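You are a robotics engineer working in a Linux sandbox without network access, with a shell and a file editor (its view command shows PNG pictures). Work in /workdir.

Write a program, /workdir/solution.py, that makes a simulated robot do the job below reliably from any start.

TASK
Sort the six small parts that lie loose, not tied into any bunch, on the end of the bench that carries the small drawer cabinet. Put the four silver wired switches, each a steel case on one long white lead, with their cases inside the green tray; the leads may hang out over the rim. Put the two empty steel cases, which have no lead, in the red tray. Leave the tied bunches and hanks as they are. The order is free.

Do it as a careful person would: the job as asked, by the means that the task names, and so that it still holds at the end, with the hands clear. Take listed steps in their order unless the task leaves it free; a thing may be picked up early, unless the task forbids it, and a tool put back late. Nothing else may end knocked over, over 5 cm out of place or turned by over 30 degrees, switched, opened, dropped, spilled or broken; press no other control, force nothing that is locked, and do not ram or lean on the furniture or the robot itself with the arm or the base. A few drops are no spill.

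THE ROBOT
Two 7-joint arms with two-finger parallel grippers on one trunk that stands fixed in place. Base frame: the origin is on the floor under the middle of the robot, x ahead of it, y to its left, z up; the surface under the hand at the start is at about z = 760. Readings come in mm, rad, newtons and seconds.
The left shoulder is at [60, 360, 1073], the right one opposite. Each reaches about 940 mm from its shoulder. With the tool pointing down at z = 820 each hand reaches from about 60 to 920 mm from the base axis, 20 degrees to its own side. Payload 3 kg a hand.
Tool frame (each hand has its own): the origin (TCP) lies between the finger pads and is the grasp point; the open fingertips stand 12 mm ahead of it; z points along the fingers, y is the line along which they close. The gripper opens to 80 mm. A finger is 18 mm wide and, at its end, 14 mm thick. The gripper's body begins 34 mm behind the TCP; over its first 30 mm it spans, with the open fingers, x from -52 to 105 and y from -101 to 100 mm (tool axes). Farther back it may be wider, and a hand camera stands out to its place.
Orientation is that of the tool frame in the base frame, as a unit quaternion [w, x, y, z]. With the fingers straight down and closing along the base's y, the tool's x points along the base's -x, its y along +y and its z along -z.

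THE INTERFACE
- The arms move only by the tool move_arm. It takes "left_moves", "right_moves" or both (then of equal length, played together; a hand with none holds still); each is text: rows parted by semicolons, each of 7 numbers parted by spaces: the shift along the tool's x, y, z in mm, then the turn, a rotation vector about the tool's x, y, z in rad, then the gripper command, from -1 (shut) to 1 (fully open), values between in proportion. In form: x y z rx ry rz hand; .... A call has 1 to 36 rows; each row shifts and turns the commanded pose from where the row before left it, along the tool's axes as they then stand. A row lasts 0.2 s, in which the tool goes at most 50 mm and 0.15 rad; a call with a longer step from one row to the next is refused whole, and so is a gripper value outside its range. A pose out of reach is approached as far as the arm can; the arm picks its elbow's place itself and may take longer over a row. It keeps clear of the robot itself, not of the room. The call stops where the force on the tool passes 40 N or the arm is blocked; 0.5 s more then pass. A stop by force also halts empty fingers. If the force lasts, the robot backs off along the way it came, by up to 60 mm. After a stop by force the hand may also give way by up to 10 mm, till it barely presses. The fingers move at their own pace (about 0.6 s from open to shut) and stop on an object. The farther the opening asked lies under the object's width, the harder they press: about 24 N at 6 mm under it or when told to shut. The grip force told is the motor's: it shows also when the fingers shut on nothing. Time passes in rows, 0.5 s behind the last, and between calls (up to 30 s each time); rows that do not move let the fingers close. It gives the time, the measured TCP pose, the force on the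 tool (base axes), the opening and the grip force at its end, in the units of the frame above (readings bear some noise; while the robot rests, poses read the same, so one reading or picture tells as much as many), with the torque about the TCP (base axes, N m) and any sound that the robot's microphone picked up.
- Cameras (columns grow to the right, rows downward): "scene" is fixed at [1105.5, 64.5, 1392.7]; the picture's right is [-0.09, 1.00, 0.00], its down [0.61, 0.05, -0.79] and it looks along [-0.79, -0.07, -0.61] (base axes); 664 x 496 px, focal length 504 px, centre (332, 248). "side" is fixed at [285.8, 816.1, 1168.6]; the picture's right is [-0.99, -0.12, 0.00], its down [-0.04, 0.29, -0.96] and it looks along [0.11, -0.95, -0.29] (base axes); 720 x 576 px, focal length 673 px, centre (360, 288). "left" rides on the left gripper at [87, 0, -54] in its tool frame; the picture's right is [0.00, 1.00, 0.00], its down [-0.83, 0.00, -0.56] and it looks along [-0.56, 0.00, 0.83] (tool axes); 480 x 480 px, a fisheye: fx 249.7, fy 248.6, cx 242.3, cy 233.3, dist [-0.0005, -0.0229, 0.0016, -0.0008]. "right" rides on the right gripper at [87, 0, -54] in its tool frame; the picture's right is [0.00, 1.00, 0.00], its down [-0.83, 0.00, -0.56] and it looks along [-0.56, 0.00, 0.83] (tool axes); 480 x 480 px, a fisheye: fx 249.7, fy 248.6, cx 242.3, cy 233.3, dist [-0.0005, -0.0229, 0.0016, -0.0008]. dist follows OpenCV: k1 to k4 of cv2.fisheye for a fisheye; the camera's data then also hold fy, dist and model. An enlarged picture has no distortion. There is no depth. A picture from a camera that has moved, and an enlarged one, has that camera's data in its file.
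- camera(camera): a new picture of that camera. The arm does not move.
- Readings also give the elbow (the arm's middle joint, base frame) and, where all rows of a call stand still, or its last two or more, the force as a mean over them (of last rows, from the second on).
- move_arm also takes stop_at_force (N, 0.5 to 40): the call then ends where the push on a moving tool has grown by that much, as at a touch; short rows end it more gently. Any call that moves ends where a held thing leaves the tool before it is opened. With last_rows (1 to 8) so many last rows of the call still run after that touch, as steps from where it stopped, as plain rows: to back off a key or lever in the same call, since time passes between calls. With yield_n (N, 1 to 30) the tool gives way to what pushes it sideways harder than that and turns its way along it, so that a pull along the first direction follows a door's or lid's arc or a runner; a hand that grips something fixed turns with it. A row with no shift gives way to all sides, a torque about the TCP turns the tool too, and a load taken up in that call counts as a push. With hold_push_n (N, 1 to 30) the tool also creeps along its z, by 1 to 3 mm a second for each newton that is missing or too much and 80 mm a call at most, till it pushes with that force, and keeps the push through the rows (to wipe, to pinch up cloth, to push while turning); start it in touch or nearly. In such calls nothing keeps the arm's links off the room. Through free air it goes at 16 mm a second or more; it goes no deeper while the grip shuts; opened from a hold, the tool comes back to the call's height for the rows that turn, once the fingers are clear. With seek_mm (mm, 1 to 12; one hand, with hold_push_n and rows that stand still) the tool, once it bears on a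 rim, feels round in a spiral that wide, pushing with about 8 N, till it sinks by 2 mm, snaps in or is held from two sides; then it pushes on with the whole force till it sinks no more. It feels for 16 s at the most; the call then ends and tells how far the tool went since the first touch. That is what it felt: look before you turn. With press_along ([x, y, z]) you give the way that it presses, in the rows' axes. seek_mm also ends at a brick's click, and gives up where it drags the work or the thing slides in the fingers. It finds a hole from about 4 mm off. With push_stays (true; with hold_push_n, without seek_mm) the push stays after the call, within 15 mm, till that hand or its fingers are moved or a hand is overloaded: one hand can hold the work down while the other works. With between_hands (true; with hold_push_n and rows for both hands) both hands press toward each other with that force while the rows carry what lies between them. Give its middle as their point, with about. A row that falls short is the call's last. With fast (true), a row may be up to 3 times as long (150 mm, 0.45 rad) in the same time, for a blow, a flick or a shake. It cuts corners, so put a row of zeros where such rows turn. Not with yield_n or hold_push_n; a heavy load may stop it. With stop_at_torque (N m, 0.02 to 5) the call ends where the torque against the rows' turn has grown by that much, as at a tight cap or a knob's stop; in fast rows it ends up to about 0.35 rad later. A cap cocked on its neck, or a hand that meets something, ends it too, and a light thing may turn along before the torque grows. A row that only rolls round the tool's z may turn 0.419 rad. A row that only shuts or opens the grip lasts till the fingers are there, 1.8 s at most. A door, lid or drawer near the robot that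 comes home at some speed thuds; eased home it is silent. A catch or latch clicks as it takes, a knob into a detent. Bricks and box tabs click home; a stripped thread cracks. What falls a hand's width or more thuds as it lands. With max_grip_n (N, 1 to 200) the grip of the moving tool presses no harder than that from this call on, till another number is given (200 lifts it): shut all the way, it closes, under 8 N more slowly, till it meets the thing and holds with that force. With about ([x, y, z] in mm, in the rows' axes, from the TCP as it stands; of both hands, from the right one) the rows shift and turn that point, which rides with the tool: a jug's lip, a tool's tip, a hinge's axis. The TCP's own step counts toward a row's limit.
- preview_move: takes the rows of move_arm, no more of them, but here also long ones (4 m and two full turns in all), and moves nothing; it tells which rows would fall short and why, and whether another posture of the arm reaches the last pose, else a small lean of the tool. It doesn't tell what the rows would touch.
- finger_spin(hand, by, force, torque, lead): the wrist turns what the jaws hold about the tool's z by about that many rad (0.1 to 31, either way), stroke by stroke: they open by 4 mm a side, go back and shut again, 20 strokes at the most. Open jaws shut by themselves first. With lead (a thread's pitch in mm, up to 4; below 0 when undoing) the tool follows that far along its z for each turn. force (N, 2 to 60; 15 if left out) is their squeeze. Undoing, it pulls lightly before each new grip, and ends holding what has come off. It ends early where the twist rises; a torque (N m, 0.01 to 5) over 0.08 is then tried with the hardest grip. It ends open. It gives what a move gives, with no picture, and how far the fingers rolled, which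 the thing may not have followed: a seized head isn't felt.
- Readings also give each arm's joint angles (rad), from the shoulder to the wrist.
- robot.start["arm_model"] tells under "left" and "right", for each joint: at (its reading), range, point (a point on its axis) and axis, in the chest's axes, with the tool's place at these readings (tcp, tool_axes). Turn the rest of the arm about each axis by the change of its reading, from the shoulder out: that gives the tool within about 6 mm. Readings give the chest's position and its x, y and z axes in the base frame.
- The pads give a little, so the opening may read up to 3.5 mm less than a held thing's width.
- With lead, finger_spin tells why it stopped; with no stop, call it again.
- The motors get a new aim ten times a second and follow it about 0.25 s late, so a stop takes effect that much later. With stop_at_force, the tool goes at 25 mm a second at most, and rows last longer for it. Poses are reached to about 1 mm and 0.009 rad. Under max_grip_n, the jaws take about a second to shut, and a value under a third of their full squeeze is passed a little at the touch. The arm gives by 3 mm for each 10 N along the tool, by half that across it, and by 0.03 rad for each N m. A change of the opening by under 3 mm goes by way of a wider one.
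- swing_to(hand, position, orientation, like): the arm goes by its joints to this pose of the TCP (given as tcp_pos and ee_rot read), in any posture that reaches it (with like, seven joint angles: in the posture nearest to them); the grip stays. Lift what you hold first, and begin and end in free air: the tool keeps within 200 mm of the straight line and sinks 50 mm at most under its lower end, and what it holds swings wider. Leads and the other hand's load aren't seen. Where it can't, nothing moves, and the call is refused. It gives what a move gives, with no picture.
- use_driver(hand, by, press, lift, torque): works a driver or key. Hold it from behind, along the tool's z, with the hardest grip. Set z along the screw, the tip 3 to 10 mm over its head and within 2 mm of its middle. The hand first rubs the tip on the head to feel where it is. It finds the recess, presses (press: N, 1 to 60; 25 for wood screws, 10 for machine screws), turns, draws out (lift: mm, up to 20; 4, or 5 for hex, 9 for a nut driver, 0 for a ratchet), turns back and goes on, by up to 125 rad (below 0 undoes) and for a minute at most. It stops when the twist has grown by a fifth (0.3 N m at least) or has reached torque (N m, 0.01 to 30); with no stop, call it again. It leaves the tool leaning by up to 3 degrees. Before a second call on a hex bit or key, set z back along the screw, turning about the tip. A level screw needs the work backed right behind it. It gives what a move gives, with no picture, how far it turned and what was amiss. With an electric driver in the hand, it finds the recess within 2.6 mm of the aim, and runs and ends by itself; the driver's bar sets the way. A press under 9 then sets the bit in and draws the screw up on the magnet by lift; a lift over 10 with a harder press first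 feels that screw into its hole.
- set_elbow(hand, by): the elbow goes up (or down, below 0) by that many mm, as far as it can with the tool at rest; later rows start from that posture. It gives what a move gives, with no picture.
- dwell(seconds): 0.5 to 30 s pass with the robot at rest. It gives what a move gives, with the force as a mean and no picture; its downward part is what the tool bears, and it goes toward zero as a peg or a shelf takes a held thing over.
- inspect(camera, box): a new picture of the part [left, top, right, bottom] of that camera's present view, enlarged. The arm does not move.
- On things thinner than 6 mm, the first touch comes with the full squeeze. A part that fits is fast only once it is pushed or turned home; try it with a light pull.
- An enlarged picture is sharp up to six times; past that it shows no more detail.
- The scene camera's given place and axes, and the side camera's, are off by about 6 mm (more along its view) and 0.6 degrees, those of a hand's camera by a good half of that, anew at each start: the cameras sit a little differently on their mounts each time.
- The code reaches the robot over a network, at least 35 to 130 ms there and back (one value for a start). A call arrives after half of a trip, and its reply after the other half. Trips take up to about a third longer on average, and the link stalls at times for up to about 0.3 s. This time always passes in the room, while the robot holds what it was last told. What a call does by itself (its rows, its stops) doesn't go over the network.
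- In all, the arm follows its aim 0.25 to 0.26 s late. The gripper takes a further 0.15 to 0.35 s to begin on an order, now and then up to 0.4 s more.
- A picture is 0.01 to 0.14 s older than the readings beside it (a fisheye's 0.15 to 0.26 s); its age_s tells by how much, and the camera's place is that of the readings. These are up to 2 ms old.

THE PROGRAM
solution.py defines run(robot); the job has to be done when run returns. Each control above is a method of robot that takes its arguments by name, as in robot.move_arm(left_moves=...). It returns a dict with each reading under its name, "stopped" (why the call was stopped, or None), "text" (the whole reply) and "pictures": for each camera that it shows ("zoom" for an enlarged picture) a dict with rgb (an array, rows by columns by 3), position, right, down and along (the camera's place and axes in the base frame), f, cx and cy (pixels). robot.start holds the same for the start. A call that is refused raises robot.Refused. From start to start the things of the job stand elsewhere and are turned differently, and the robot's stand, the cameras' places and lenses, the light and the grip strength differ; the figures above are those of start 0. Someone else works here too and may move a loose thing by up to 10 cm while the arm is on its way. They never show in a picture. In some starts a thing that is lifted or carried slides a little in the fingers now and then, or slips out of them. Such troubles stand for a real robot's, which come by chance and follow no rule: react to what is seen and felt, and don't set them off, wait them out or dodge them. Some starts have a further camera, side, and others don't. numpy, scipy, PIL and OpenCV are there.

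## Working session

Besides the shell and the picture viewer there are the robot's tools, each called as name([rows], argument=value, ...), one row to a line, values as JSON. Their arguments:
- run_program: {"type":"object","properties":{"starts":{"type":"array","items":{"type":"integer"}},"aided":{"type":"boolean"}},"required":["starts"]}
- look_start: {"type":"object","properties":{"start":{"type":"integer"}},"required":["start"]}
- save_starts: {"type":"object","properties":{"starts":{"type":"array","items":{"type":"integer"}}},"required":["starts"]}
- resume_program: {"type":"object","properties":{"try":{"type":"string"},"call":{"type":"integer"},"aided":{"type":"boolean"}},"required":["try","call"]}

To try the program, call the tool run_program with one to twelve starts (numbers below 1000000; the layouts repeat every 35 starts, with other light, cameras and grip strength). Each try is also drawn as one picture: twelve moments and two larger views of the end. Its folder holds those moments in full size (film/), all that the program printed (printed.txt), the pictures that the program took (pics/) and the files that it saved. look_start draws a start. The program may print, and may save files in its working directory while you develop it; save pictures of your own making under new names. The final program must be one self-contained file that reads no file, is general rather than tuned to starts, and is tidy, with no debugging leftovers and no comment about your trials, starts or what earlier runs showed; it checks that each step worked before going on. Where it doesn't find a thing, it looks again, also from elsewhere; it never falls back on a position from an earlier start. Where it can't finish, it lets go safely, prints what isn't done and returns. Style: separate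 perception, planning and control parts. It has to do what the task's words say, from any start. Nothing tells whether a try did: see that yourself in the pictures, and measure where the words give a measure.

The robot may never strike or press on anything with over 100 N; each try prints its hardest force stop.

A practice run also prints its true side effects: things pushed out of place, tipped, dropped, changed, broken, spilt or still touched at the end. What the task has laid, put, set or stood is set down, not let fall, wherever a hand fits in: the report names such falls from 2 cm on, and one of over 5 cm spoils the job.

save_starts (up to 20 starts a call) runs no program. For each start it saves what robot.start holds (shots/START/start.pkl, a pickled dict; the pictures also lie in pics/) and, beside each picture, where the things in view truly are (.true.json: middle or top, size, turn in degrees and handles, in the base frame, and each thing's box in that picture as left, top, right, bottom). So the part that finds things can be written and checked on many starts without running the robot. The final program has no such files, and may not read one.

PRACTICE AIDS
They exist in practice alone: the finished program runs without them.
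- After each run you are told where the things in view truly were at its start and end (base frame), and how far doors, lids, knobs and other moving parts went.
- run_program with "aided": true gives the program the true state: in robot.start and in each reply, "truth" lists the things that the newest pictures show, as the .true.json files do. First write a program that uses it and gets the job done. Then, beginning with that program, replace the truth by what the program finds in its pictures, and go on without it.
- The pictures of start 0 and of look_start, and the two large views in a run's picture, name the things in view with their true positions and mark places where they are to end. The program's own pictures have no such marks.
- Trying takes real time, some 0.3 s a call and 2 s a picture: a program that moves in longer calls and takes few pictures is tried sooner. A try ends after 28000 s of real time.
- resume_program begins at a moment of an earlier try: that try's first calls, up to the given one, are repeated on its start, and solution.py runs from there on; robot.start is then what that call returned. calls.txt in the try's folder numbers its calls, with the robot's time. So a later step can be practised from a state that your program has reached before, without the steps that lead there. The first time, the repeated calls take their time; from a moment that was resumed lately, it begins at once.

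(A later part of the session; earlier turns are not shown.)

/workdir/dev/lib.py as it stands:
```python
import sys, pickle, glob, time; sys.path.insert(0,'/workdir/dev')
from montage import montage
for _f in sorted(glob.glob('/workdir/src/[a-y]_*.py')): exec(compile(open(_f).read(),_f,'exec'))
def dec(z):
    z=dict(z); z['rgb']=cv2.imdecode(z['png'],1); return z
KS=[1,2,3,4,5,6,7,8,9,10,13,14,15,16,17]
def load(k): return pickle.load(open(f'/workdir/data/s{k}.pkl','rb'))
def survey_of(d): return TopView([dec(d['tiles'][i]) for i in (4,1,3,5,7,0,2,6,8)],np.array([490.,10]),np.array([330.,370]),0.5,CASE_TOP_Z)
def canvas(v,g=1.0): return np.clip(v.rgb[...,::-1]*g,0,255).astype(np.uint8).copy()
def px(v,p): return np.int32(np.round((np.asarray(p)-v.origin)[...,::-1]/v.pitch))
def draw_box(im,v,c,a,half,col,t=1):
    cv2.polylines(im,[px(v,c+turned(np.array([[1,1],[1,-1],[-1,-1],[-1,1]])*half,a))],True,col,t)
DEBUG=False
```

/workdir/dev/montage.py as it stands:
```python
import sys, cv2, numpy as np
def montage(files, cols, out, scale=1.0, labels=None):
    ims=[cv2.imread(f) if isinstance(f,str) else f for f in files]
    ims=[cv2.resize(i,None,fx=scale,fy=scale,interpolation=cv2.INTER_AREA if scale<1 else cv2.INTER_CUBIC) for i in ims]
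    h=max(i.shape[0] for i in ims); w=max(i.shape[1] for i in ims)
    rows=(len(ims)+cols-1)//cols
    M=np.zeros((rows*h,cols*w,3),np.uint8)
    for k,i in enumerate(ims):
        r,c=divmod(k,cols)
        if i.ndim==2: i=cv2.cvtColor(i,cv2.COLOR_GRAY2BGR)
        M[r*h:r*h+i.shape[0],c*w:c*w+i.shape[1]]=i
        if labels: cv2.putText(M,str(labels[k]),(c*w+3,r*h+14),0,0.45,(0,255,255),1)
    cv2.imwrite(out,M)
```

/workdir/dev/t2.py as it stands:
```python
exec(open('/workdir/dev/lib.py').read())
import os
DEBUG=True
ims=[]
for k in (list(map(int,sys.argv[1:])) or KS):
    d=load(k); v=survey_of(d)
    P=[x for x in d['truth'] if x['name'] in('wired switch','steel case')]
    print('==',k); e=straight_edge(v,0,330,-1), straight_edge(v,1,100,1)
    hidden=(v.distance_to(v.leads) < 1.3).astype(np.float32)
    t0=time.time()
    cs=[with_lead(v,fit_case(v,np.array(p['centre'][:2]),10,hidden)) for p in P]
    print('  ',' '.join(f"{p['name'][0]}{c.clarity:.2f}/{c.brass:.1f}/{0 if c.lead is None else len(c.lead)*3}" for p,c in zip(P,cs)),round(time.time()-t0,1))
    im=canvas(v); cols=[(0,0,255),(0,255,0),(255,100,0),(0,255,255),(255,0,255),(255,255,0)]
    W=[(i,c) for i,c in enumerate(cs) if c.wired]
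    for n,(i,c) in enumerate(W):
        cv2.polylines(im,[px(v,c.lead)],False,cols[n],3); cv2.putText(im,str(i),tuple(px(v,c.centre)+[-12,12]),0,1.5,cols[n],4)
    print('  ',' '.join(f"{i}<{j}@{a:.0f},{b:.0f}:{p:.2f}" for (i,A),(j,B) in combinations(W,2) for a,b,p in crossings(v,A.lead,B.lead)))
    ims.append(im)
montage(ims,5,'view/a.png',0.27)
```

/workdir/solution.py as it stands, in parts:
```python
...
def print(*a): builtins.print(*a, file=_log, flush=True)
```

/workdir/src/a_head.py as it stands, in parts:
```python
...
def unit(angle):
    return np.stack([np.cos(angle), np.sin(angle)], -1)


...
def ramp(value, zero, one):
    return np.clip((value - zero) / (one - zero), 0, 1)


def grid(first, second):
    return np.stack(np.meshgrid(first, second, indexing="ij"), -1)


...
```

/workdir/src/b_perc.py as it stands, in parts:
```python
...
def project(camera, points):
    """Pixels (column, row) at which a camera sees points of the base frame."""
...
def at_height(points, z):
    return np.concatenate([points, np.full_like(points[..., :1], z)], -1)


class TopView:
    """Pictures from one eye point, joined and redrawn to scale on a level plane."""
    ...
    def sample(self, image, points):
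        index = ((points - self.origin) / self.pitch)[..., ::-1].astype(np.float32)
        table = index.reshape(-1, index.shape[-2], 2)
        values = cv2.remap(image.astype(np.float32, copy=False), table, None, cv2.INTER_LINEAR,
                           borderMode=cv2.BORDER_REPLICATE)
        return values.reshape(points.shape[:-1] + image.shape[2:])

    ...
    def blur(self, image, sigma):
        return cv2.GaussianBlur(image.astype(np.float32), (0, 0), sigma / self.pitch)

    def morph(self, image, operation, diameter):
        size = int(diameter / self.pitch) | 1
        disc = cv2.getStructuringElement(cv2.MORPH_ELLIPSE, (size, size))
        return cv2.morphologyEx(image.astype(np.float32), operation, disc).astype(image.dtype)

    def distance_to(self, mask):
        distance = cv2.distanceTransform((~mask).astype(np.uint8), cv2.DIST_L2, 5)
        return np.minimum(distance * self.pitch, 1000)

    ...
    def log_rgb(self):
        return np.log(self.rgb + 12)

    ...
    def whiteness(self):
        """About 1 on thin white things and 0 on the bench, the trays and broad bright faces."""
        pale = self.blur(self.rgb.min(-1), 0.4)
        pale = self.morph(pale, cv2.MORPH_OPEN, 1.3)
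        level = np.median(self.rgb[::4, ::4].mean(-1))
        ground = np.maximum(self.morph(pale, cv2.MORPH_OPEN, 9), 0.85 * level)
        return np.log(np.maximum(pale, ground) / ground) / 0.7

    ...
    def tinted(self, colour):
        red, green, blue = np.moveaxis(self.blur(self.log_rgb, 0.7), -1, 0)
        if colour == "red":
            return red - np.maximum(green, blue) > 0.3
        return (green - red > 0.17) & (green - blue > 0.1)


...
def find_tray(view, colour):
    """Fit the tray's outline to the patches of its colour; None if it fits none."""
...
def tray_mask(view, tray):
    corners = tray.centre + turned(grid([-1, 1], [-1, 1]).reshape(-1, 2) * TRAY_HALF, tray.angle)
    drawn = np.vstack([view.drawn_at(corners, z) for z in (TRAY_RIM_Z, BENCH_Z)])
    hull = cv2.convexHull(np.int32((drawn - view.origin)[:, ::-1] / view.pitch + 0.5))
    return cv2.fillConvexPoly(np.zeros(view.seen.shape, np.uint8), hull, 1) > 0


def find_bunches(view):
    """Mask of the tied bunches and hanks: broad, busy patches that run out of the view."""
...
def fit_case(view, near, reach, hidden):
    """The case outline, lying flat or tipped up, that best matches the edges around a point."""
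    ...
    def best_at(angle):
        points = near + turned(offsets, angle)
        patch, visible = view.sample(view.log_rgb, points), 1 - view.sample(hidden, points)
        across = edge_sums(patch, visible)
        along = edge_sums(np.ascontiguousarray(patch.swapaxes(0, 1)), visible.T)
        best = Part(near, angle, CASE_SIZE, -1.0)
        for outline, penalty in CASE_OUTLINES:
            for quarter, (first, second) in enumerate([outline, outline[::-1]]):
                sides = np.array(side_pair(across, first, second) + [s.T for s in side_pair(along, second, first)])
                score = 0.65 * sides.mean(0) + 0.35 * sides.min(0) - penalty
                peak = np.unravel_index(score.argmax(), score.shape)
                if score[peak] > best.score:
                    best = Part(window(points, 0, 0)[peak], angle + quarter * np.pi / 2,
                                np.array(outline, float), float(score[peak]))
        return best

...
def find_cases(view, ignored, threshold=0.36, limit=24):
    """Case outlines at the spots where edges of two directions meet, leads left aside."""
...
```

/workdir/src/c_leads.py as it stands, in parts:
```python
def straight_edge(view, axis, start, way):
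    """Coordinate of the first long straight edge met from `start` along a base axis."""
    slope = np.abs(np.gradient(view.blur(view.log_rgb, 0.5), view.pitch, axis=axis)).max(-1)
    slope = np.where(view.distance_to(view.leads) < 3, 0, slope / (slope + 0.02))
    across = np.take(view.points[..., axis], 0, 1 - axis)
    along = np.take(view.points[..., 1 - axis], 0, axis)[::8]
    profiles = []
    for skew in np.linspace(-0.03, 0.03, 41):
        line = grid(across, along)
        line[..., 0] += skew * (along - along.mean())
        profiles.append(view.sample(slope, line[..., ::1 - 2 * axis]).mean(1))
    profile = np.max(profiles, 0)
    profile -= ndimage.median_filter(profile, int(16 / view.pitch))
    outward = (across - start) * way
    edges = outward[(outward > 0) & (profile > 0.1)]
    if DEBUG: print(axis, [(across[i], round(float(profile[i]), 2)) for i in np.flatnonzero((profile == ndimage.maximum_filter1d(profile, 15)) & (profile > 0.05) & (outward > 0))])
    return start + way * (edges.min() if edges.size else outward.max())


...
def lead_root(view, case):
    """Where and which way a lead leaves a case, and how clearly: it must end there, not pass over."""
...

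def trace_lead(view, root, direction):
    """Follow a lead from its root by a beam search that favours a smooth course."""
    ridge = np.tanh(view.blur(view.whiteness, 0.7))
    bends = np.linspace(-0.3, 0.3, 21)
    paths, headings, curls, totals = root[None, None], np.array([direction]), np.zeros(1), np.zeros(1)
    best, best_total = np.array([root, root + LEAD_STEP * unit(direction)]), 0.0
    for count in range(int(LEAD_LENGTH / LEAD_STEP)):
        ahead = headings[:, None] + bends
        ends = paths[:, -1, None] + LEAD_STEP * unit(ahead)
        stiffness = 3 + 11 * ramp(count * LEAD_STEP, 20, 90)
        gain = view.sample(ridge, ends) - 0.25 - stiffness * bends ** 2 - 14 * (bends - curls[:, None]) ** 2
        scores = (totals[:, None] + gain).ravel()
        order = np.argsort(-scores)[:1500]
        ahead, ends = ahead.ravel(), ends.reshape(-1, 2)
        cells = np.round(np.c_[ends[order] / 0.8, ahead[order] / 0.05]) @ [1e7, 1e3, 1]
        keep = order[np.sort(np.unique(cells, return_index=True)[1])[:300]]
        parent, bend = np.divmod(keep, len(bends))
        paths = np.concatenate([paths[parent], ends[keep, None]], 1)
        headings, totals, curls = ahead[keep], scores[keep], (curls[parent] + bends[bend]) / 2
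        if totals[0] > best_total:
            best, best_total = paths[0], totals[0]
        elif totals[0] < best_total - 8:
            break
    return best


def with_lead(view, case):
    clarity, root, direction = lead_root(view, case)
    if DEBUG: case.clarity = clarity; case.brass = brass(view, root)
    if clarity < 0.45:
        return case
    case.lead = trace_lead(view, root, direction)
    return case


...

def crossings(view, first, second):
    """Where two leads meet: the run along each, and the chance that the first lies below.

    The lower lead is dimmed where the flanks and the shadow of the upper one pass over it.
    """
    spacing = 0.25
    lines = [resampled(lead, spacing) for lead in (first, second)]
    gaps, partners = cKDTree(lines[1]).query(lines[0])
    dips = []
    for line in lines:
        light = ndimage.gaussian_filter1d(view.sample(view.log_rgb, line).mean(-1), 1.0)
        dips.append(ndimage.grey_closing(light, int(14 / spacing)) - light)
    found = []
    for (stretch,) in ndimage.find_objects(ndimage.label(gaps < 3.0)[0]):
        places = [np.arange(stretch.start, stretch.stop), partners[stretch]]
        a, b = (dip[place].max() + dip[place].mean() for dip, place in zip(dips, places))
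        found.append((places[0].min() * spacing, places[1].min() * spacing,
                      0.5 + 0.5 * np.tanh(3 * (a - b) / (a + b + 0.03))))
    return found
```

View /workdir/view/a.png

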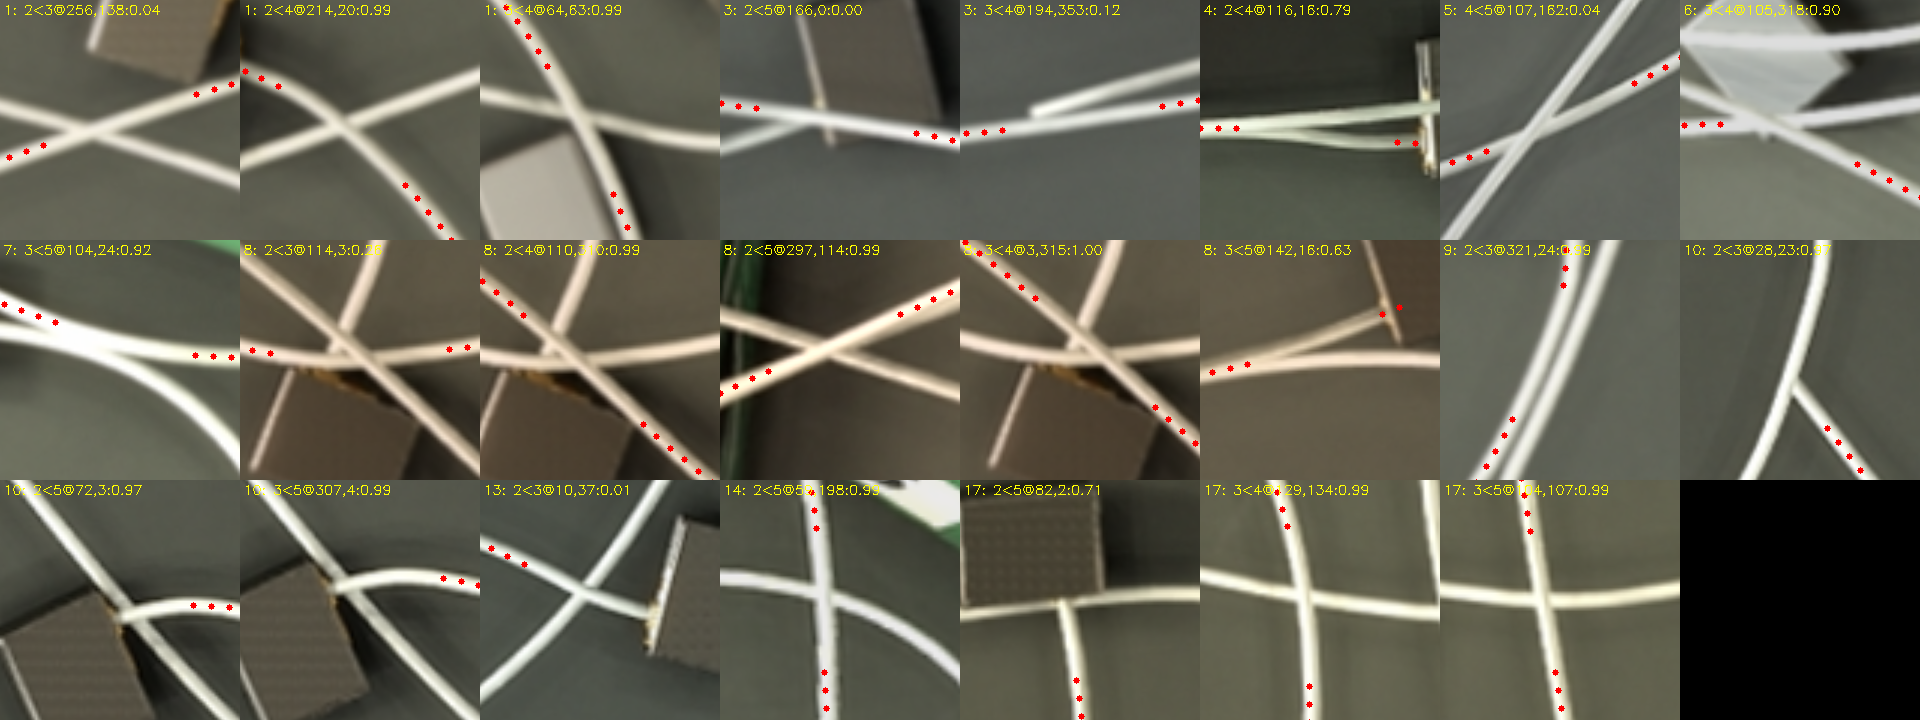

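View /workdir/view/b.png

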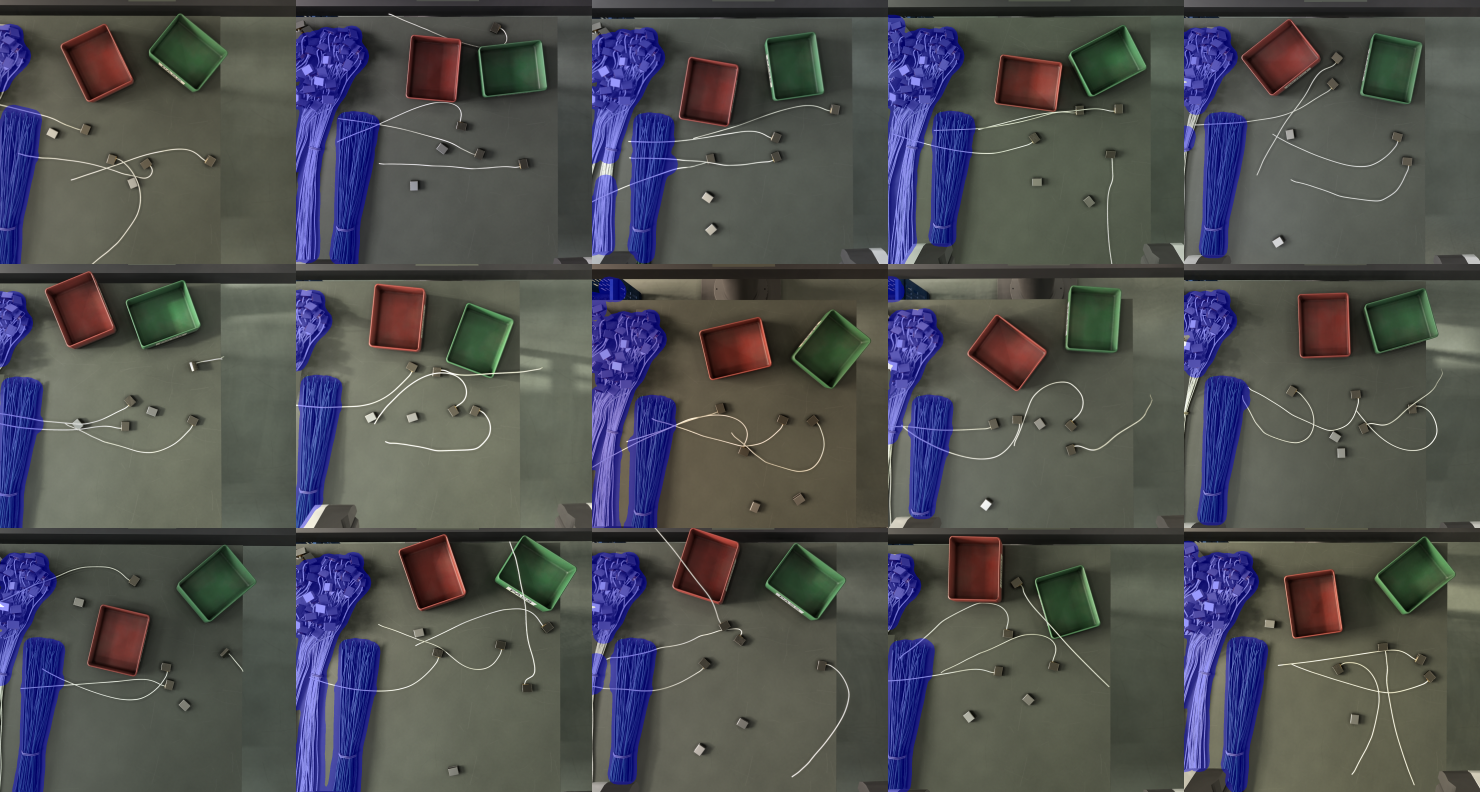

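```bash
cd /workdir; python3 - <<'EOF'
import re
s=open('src/c_leads.py').read()
a=s.index('def trace_lead'); b=s.index('def with_lead')
s=s[:a]+'''def trace_lead(view, root, direction):
    """Follow a lead from its root by a beam search that lets the curvature change only slowly."""
    ridge = view.blur(ramp(view.whiteness, 0.15, 0.5), 0.6)
    changes = 0.004 * np.sinh(np.linspace(-4, 4, 11))
    headings, curls = grid(direction + np.linspace(-0.4, 0.4, 9), np.linspace(-0.3, 0.3, 21)).reshape(-1, 2).T
    paths, totals = np.tile(root, (len(curls), 1, 1)), -5 * curls ** 2
    best, best_total = np.array([root, root + LEAD_STEP * unit(direction)]), 0.0
    for run in np.arange(0, LEAD_LENGTH, LEAD_STEP):
        bends = curls[:, None] + changes
        ahead = headings[:, None] + bends
        ends = paths[:, -1, None] + LEAD_STEP * unit(ahead)
        stiffness = 200 + 800 * ramp(run, 30, 100)
        gain = view.sample(ridge, ends) - 0.4 - stiffness * (changes ** 2 + 0.01 * bends ** 2)
        scores = (totals[:, None] + gain).ravel()
        order = np.argsort(-scores)
        bends, ahead, ends = bends.ravel(), ahead.ravel(), ends.reshape(-1, 2)
        cells = np.round(np.c_[ends / 0.8, ahead / 0.05, bends / 0.015][order]) @ [1e10, 1e6, 1e3, 1]
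        keep = order[np.sort(np.unique(cells, return_index=True)[1])[:800]]
        paths = np.concatenate([paths[keep // len(changes)], ends[keep, None]], 1)
        headings, curls, totals = ahead[keep], bends[keep], scores[keep]
        if totals[0] > best_total:
            best, best_total = paths[0], totals[0]
        elif totals[0] < best_total - 12:
            break
    return best


'''+s[b:]
open('src/c_leads.py','w').write(s)
EOF
cat > dev/cache.py <<'EOF'
exec(open('/workdir/dev/lib.py').read())
import os; os.makedirs('/tmp/c',exist_ok=True)
for k in KS:
    d=load(k); v=survey_of(d); v.whiteness
    pickle.dump((d['truth'],{n:(x.astype(np.float16) if n in('rgb','whiteness') else x) for n,x in v.__dict__.items() if n!='points'}),open(f'/tmp/c/{k}.pkl','wb'))
EOF
python3 dev/cache.py
cat >> dev/lib.py <<'EOF'
def cached(k):
    t,dd=pickle.load(open(f'/tmp/c/{k}.pkl','rb')); v=TopView.__new__(TopView); v.__dict__.update(dd)
    v.rgb=v.rgb.astype(np.float32); v.whiteness=v.whiteness.astype(np.float32)
    v.points=v.origin+grid(*(np.arange(n)*v.pitch for n in v.seen.shape)); return t,v
EOF
sed -i 's/d=load(k); v=survey_of(d)/t,v=cached(k); d=dict(truth=t)/; s/; e=straight_edge.*//' dev/t2.py
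time python3 dev/t2.py
```

```text
== 1
   s0.74/0.0/69 s-0.00/0.0/0 w0.98/1.1/357 w1.06/1.0/369 w1.28/19.4/369 w0.99/0.0/369 2.0
   0<2@43,215:0.00 0<3@0,71:0.97 0<4@2,3:0.87 2<3@255,136:0.82 2<4@213,20:0.97 3<4@64,64:0.99
== 2
   s0.00/0.0/0 s0.19/0.0/0 w1.30/8.1/357 w1.29/6.6/366 w1.19/14.8/360 w1.01/0.1/360 1.9
   3<5@244,250:0.99
== 3
   s-0.00/0.0/0 s0.00/0.0/0 w1.30/5.7/369 w1.00/0.0/366 w1.16/1.8/369 w0.94/0.0/369 1.8
   2<5@166,0:0.00 3<4@189,348:0.26
== 4
   s0.00/0.0/0 s-0.00/0.0/0 w1.30/3.4/369 w1.13/1.3/366 w1.05/1.5/360 w1.00/0.0/369 1.9
   2<4@115,15:0.08 2<4@298,198:0.52
== 5
   s0.00/0.0/0 s0.13/0.0/0 w0.99/0.4/351 w1.27/3.1/357 w1.27/3.6/366 w1.26/4.0/354 1.8
   3<5@341,242:0.98 4<5@108,163:0.94
== 6
   s-0.00/0.0/0 s0.82/0.0/129 w0.96/0.0/369 w0.98/0.0/369 w1.04/0.5/369 w0.96/0.0/72 1.7
   1<2@0,0:0.73 2<4@168,356:0.00 3<4@105,318:0.98
== 7
   s-0.01/0.0/0 s0.51/0.0/369 w1.17/4.9/354 w1.29/17.5/360 w1.07/1.0/369 w1.30/6.3/261 2.1
   1<3@0,107:0.99 1<5@224,24:0.85 3<5@109,25:0.43
== 8
   s-0.01/0.0/0 s-0.00/0.0/0 w1.10/1.0/360 w1.30/22.5/369 w1.00/0.1/366 w1.00/0.0/369 1.8
   2<3@114,3:0.18 2<3@296,240:0.95 2<4@110,310:0.96 2<5@294,111:0.99 3<4@2,315:0.98 3<5@142,14:0.56
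== 9
   s-0.00/0.0/0 s0.00/0.0/0 w1.27/21.2/369 w1.00/0.0/366 w0.98/0.0/369 w1.27/4.9/252 1.8
   2<3@316,19:0.98 3<4@355,220:0.82
== 10
   s-0.00/0.0/0 s0.59/0.0/243 w1.21/2.1/357 w1.11/1.3/360 w1.29/16.1/360 w1.29/5.8/252 2.2
   1<2@0,114:0.91 1<4@47,98:0.99 2<3@28,354:0.36 2<4@161,98:0.99 3<5@308,3:0.95
== 13
   s-0.01/0.0/0 s-0.00/0.0/0 w1.12/1.5/369 w1.25/2.5/363 w1.06/0.9/369 w0.91/0.0/60 1.7
   2<3@10,36:0.09 2<3@225,266:0.01
== 14
   s-0.00/0.0/0 s0.40/0.0/0 w1.30/16.1/357 w0.98/0.5/366 w1.30/3.3/363 w1.23/13.1/369 2.0
   2<4@326,235:0.98 2<5@58,198:0.93
== 15
   s-0.00/0.0/0 s-0.00/0.0/0 w1.23/12.7/360 w1.00/0.2/360 w1.00/0.0/369 w0.98/0.0/369 1.8
   
== 16
   s-0.00/0.0/0 s0.00/0.0/0 w1.30/5.2/369 w1.00/0.0/369 w1.28/11.0/369 w0.82/20.5/342 1.8
   3<4@135,359:0.01
== 17
   s-0.01/0.0/0 s-0.01/0.0/0 w1.30/3.8/357 w1.28/12.8/369 w1.28/15.5/360 w1.00/0.0/351 1.9
   2<3@317,356:0.01 2<5@81,2:0.73 3<4@128,134:0.98 3<5@104,107:0.99
real	0m31.592s
user	0m30.873s
sys	0m0.704s
```

View /workdir/view/a.png

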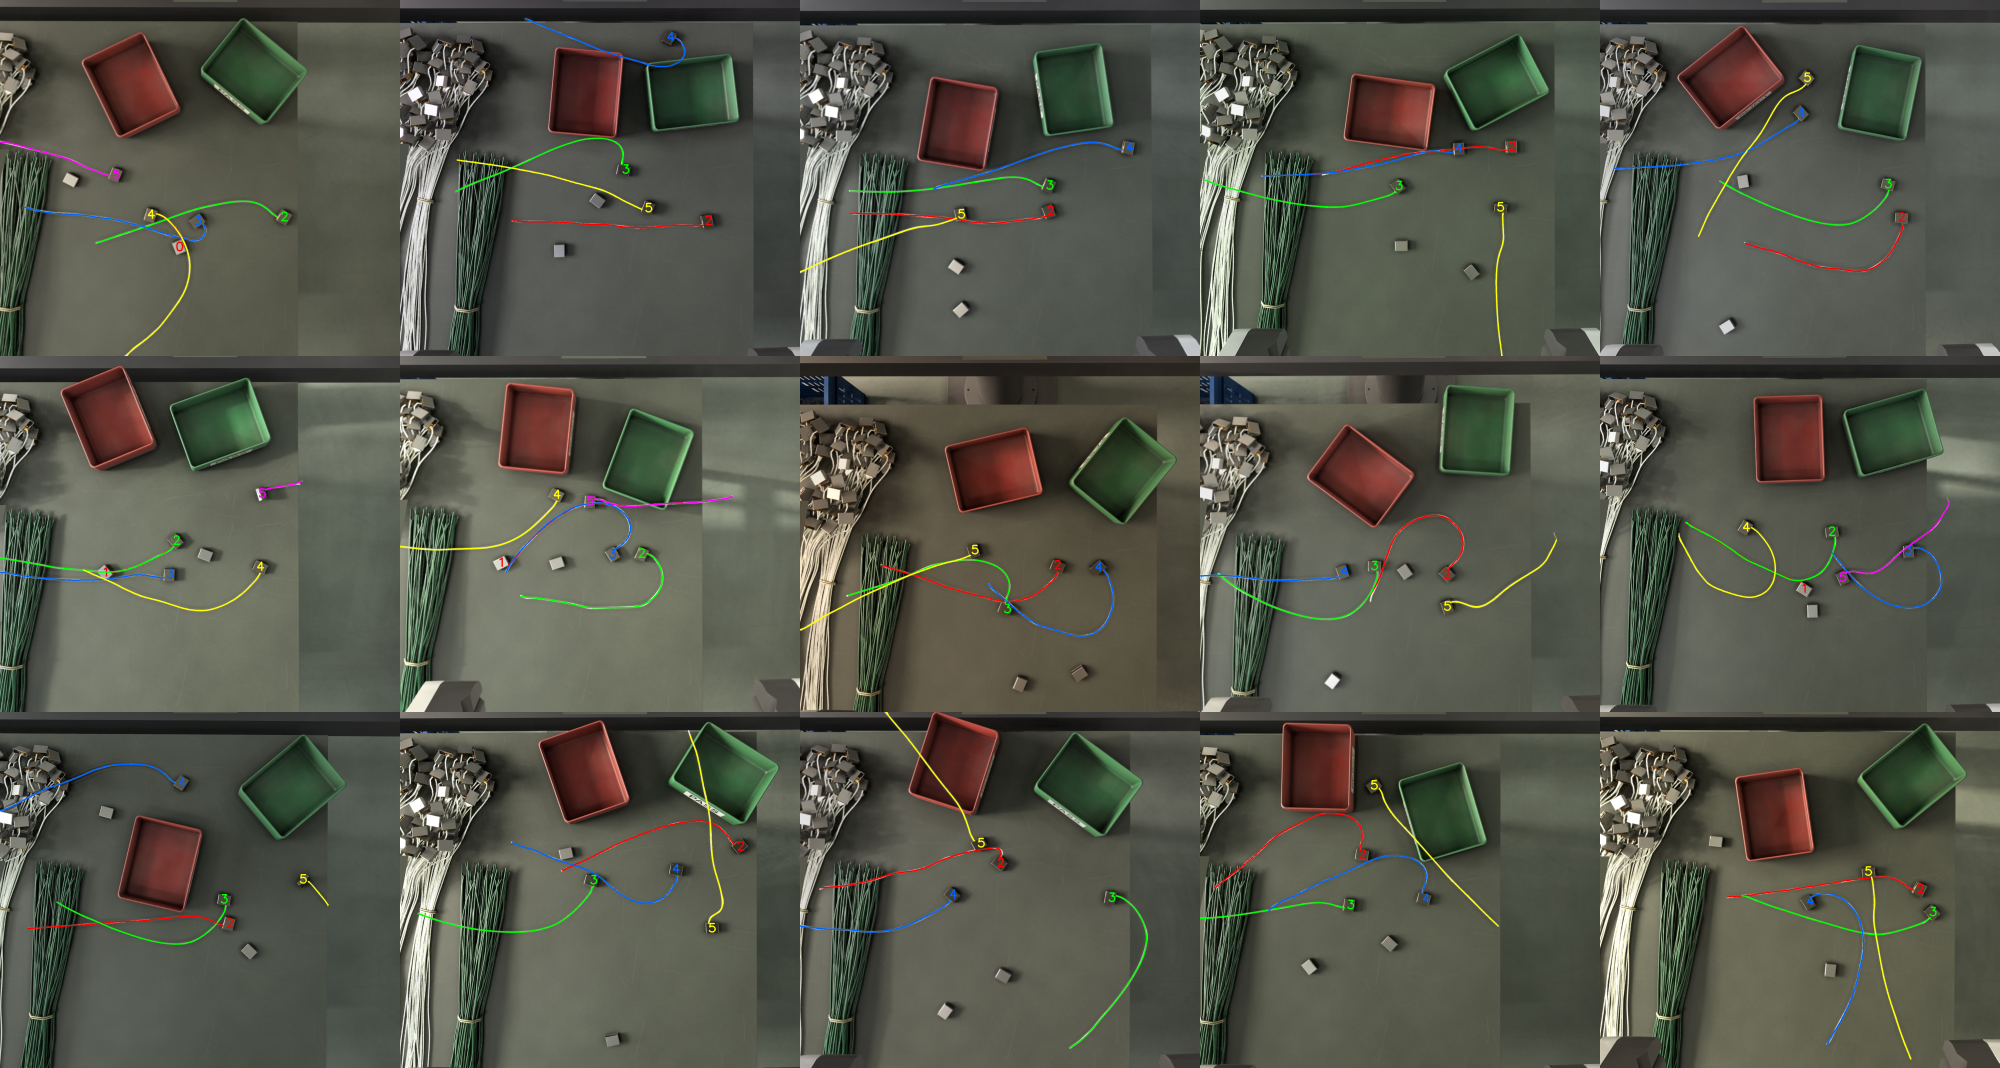

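```bash
cd /workdir; cp -r src /tmp/src_old; cat > src/a_head.py <<'EOF'
"""Sort the loose parts on the bench: wired switches go into the green tray, empty cases into the red.

The hand cameras map the bench from above. Parts are taken from the top of the pile down, each
switch is lifted till its springy lead hangs free, and each part is set down by touch.
Lengths are in mm and angles in rad, in the robot's base frame. A hand's pose is
[x, y, z, yaw, lean]: its fingers close at right angles to the yaw and lean about that closing line.
"""
from dataclasses import dataclass, replace
from functools import cached_property
from itertools import combinations, permutations, product

import cv2
import numpy as np
from scipy import ndimage
from scipy.optimize import least_squares
from scipy.spatial import cKDTree
from scipy.spatial.transform import Rotation

BENCH_Z = 760.0
WORK_CENTRE, WORK_HALF = np.array([540.0, 0.0]), np.array([380.0, 370.0])
CASE_SIZE, CASE_HEIGHT = np.array([24.0, 19.0]), 8.0
LEAD_LENGTH, LEAD_STEP = 363.0, 3.0
TRAY_HALF, TRAY_WALL, TRAY_CORNER = np.array([75.0, 60.0]), 4.0, 9.0
TRAY_FLOOR_Z, TRAY_RIM_Z = BENCH_Z + 4.0, BENCH_Z + 40.0
WANTED = {"green": 4, "red": 2}


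# ---------------------------------------------------------------- geometry

def unit(angle):
    return np.stack([np.cos(angle), np.sin(angle)], -1)


def heading(vector):
    return np.arctan2(vector[..., 1], vector[..., 0])


def norm(vector):
    return np.linalg.norm(vector, axis=-1)


def wrap(angle, period=2 * np.pi):
    return (angle + period / 2) % period - period / 2


def turned(points, angle):
    points = np.asarray(points, float)
    x, y, cos, sin = points[..., 0], points[..., 1], np.cos(angle), np.sin(angle)
    return np.stack([cos * x - sin * y, sin * x + cos * y], -1)


def box_distance(points, centre, angle, half):
    """Signed distance of points from a rectangle's outline, negative inside."""
    excess = np.abs(turned(points - centre, -angle)) - half
    return norm(np.maximum(excess, 0)) + np.minimum(excess.max(-1), 0)


def ramp(value, zero, one):
    return np.clip((value - zero) / (one - zero), 0, 1)


def grid(first, second):
    return np.stack(np.meshgrid(first, second, indexing="ij"), -1)


def resampled(line, spacing):
    run = np.r_[0, np.cumsum(norm(np.diff(line, axis=0)))]
    places = np.arange(0, run[-1], spacing)
    return np.stack([np.interp(places, run, line[:, axis]) for axis in (0, 1)], -1)


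@dataclass(eq=False)
class Bench:
    """The free end of the bench: x of its near edge, y of its end, and where the bunches begin."""
    near: float
    end: float
    bunch_line: np.ndarray

    def from_bunches(self, points):
        return points[..., 1] - np.interp(points[..., 0], *self.bunch_line.T)

    def margin(self, points):
        return np.min([points[..., 0] - self.near, self.end - points[..., 1], self.from_bunches(points)], 0)


@dataclass(eq=False)
class Tray:
    centre: np.ndarray
    angle: float

    def distance(self, points):
        return box_distance(points, self.centre, self.angle, TRAY_HALF)

    def from_walls(self, points):
        return np.abs(self.distance(points) + TRAY_WALL / 2) - TRAY_WALL / 2


@dataclass(eq=False)
class Part:
    """A case as seen from above; `angle` is the heading of its long side."""
    centre: np.ndarray
    angle: float
    size: np.ndarray
    score: float
    floor: float
    lead: np.ndarray = None

    @property
    def wired(self):
        return self.lead is not None

    @property
    def colour(self):
        return "green" if self.wired else "red"

    def distance(self, points):
        return box_distance(points, self.centre, self.angle, self.size / 2)


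EOF
python3 - <<'EOF'
s=open('/workdir/src/b_perc.py').read()
s=s.replace("best = Part(near, angle, CASE_SIZE, -1.0)","best = Part(near, angle, CASE_SIZE, -1.0, view.z - CASE_HEIGHT)")
s=s.replace("np.array(outline, float), float(score[peak]))","np.array(outline, float), float(score[peak]), best.floor)")
s=s.rstrip('\n')+'\n\n\n'
open('/workdir/src/b_perc.py','w').write(s)
s=open('/workdir/src/c_leads.py').read()
s=''.join(l for l in s.splitlines(True) if 'if DEBUG' not in l)
s=s[:s.index('def with_lead')]+s[s.index('def crossings'):]
s=s.replace('''            break
    return best

''','''            break
    return centred(view, best)

''')
s=s.replace('''def trace_lead''','''def centred(view, line):
    """A traced line, shifted onto the middle of the lead under it."""
    normals = unit(heading(np.gradient(line, axis=0)) + np.pi / 2)
    offsets = np.linspace(-2.5, 2.5, 21)
    white = view.sample(view.whiteness, line[:, None] + normals[:, None] * offsets[:, None]) + 0.01
    shift = ndimage.median_filter(white @ offsets / white.sum(1), 7, mode="mirror")
    return line + normals * ndimage.gaussian_filter1d(shift, 1.0)[:, None]


def trace_lead''')
s=s.lstrip('\n').rstrip('\n')+'\n\n\n'
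open('/workdir/src/c_leads.py','w').write(s)
EOF
cat > src/d_scene.py <<'EOF'
def find_bench(view):
    bunches = np.where(find_bunches(view), view.points[..., 1], view.origin[1]).max(1)
    bunches = np.maximum(ndimage.maximum_filter1d(bunches, int(10 / view.pitch)), np.percentile(bunches, 90) - 60)
    return Bench(straight_edge(view, 0, 330, -1), straight_edge(view, 1, 100, 1), np.c_[view.points[:, 0, 0], bunches])


def attach_leads(view, cases):
    """Give each case the lead that starts at it; a trace along other cases' leads is not its own."""
    taken = np.full((1, 2), 1e6)
    for (clarity, *start), case in sorted(((lead_root(view, case), case) for case in cases), key=lambda c: -c[0][0]):
        if clarity > 0.55:
            lead = trace_lead(view, *start)
            if clarity > 1.1 or np.mean(cKDTree(taken).query(lead)[0] < 2.5) < 0.7:
                case.lead, taken = lead, np.vstack([taken, lead])
    return cases


def find_loose_parts(view, bench, trays):
    in_trays = np.any([tray_mask(view, tray) for tray in trays.values()], 0)
    ignored = (view.distance_to(in_trays | ~view.seen) < 2) | (bench.margin(view.points) < 0)
    return attach_leads(view, find_cases(view, ignored))


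def face_of(view, case):
    """Grain and shade of a case's top against its surroundings, as log ratios. A switch is knurled."""
    grey = view.log_rgb.mean(-1)
    grain = np.abs(view.blur(grey, 0.25) - view.blur(grey, 0.8))
    distance, clear = case.distance(view.points), view.distance_to(view.leads) > 2.5
    face, around = clear & (distance < -3), clear & (distance > 4) & (distance < 12)
    if min(face.sum(), around.sum()) < 20:
        return 0.0, 1.0
    shade = np.abs(np.median(view.log_rgb[face], 0) - np.median(view.log_rgb[around], 0)).max()
    return np.log((np.median(grain[face]) + 1e-4) / (np.median(grain[around]) + 1e-4)), shade


def examine(view, guess):
    """The part that a close view shows where one was seen from afar; None if there is none."""
    case = fit_case(view, guess.centre, 18, (view.distance_to(view.leads) < 1.3).astype(np.float32))
    grain, shade = face_of(view, case)
    clarity, root, direction = lead_root(view, case)
    LOG("  examine", case.centre.round(1), case.size, "score %.2f grain %.2f shade %.2f clarity %.2f" % (case.score, grain, shade, clarity))  # DBG
    if case.score < 0.36 or (grain < 0.5 and shade < 0.08):
        return None
    if clarity + 0.25 * np.clip(grain - 0.4, -1, 1) + 0.1 * guess.wired > 0.75:
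        case.lead = trace_lead(view, root, direction)
        beyond = np.abs(turned(root - case.centre, -case.angle)) - case.size / 2
        if beyond[0] > beyond[1]:
            case.angle, case.size = case.angle + np.pi / 2, case.size[::-1]
    return case


@dataclass(eq=False)
class Scene:
    view: TopView
    bench: Bench
    trays: dict
    parts: list


class Contents:
    """What lies in a tray, from a view straight above it."""

    def __init__(self, view, tray, colour):
        self.view, self.tray = view, tray
        inside = tray.distance(view.points) < -TRAY_WALL
        steel = view.morph(inside & ~view.tinted(colour), cv2.MORPH_OPEN, 7)
        self.from_cases, self.from_leads = view.distance_to(steel), view.distance_to(view.leads & inside)
        self.cases = [case for case in find_cases(view, ~inside)
                      if view.sample(self.from_cases, case.centre[None])[0] < 1]


EOF
cat > src/e_plan.py <<'EOF'
# ---------------------------------------------------------------- planning

FINGER_AHEAD, FINGER_HALF_WIDTH = 12.0, 10.0
FINGER_TIP, FINGER_AT_RIM = 16.0, 27.0
RELEASE_GAP = 4.0
LOOK_LEAN = 0.25
CLEAR_Z, HANGING_Z = BENCH_Z + 130, BENCH_Z + 360
ROBOT_FRONT_X = 185.0
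# Heights of a case, and how far towards the lead's tip it is held there, to lay a lead without pushing it.
LAYING_ARC = ((300, 0.42), (230, 0.28), (150, 0.09), (80, 0.01))


def pose(point, z, yaw, lean=0.0):
    point = np.asarray(point, float)
    return np.stack(np.broadcast_arrays(point[..., 0], point[..., 1], z, yaw, lean), -1)


def raised(hand, z):
    return pose(hand[:2], z, *hand[3:])


class Reach:
    """Where one arm can put its hand with the fingers down."""
    WRIST_BACK, WRIST_OFFSET, WRIST_MIDDLE, WRIST_SWING = 210.0, 88.0, -0.8, 2.65

    def __init__(self, side):
        self.sign = 1 if side == "left" else -1
        self.shoulder = np.array([60.0, 360.0 * self.sign, 1073.0])

    def bearing(self, point):
        return heading(point - self.shoulder[:2])

    def easy_yaw(self, point):
        """The yaw that leaves the last joint in the middle of its range."""
        return self.bearing(point) + self.sign * self.WRIST_MIDDLE

    def shortfall(self, hand):
        """Roughly how many mm a pose is out of reach."""
        yaw, lean = hand[..., 3], hand[..., 4]
        wrist = hand[..., :2] + self.WRIST_BACK * np.sin(lean)[..., None] * unit(yaw)
        radius = norm(wrist - self.shoulder[:2])
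        stretch = np.hypot(radius - self.WRIST_OFFSET, hand[..., 2] + self.WRIST_BACK * np.cos(lean) - self.shoulder[2])
        twist = np.abs(yaw - self.easy_yaw(wrist)) - self.WRIST_SWING
        return np.max([stretch - 695, 230 - stretch, 270 - radius, 100 * twist], 0).clip(0)

    def viewpoint(self, point, z, camera_offset, yaw):
        """The pose, turned least from `yaw`, that puts the hand's camera above a point."""
        yaws = yaw + np.arange(-24, 25) * np.pi / 12
        hands = pose(point - turned(camera_offset[:2], yaws), z - camera_offset[2], yaws, LOOK_LEAN)
        return hands[np.argmin(self.shortfall(hands) + np.abs(yaws - yaw))]


def burdens(scene):
    """For each part, the risk of dragging or flinging another one by taking it now."""
    burden = dict.fromkeys(scene.parts, 0.0)
    for first, second in combinations([part for part in scene.parts if part.wired], 2):
        for a, b, below in crossings(scene.view, first.lead, second.lead):
            for part, own, other, chance in ((first, a, b, below), (second, b, a, 1 - below)):
                burden[part] += chance * (0.5 + 2.5 * ramp(own, 300, 60) * (0.4 + 0.6 * ramp(other, 330, 100)))
    for switch, part in permutations(scene.parts, 2):
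        if switch.wired:
            line = resampled(switch.lead, 1.0)
            gaps = part.distance(line)
            across = line[gaps < -1]
            if len(across) < 4:
                burden[part] += (0.5 if part.wired else 1.5) * ramp(gaps.min(), 12, 2)
                burden[switch] += 0.7 * ramp(gaps.min(), 2, 0)
            elif scene.view.sample(scene.view.leads, across).mean() > 0.4 or not part.wired:
                burden[part] += 5
            else:
                burden[switch] += 5
    return burden


def priorities(scene):
    """Cost of taking each part next: free ones first, then empty cases, then what hampers the green tray."""
    costs = burdens(scene)
    for part in scene.parts:
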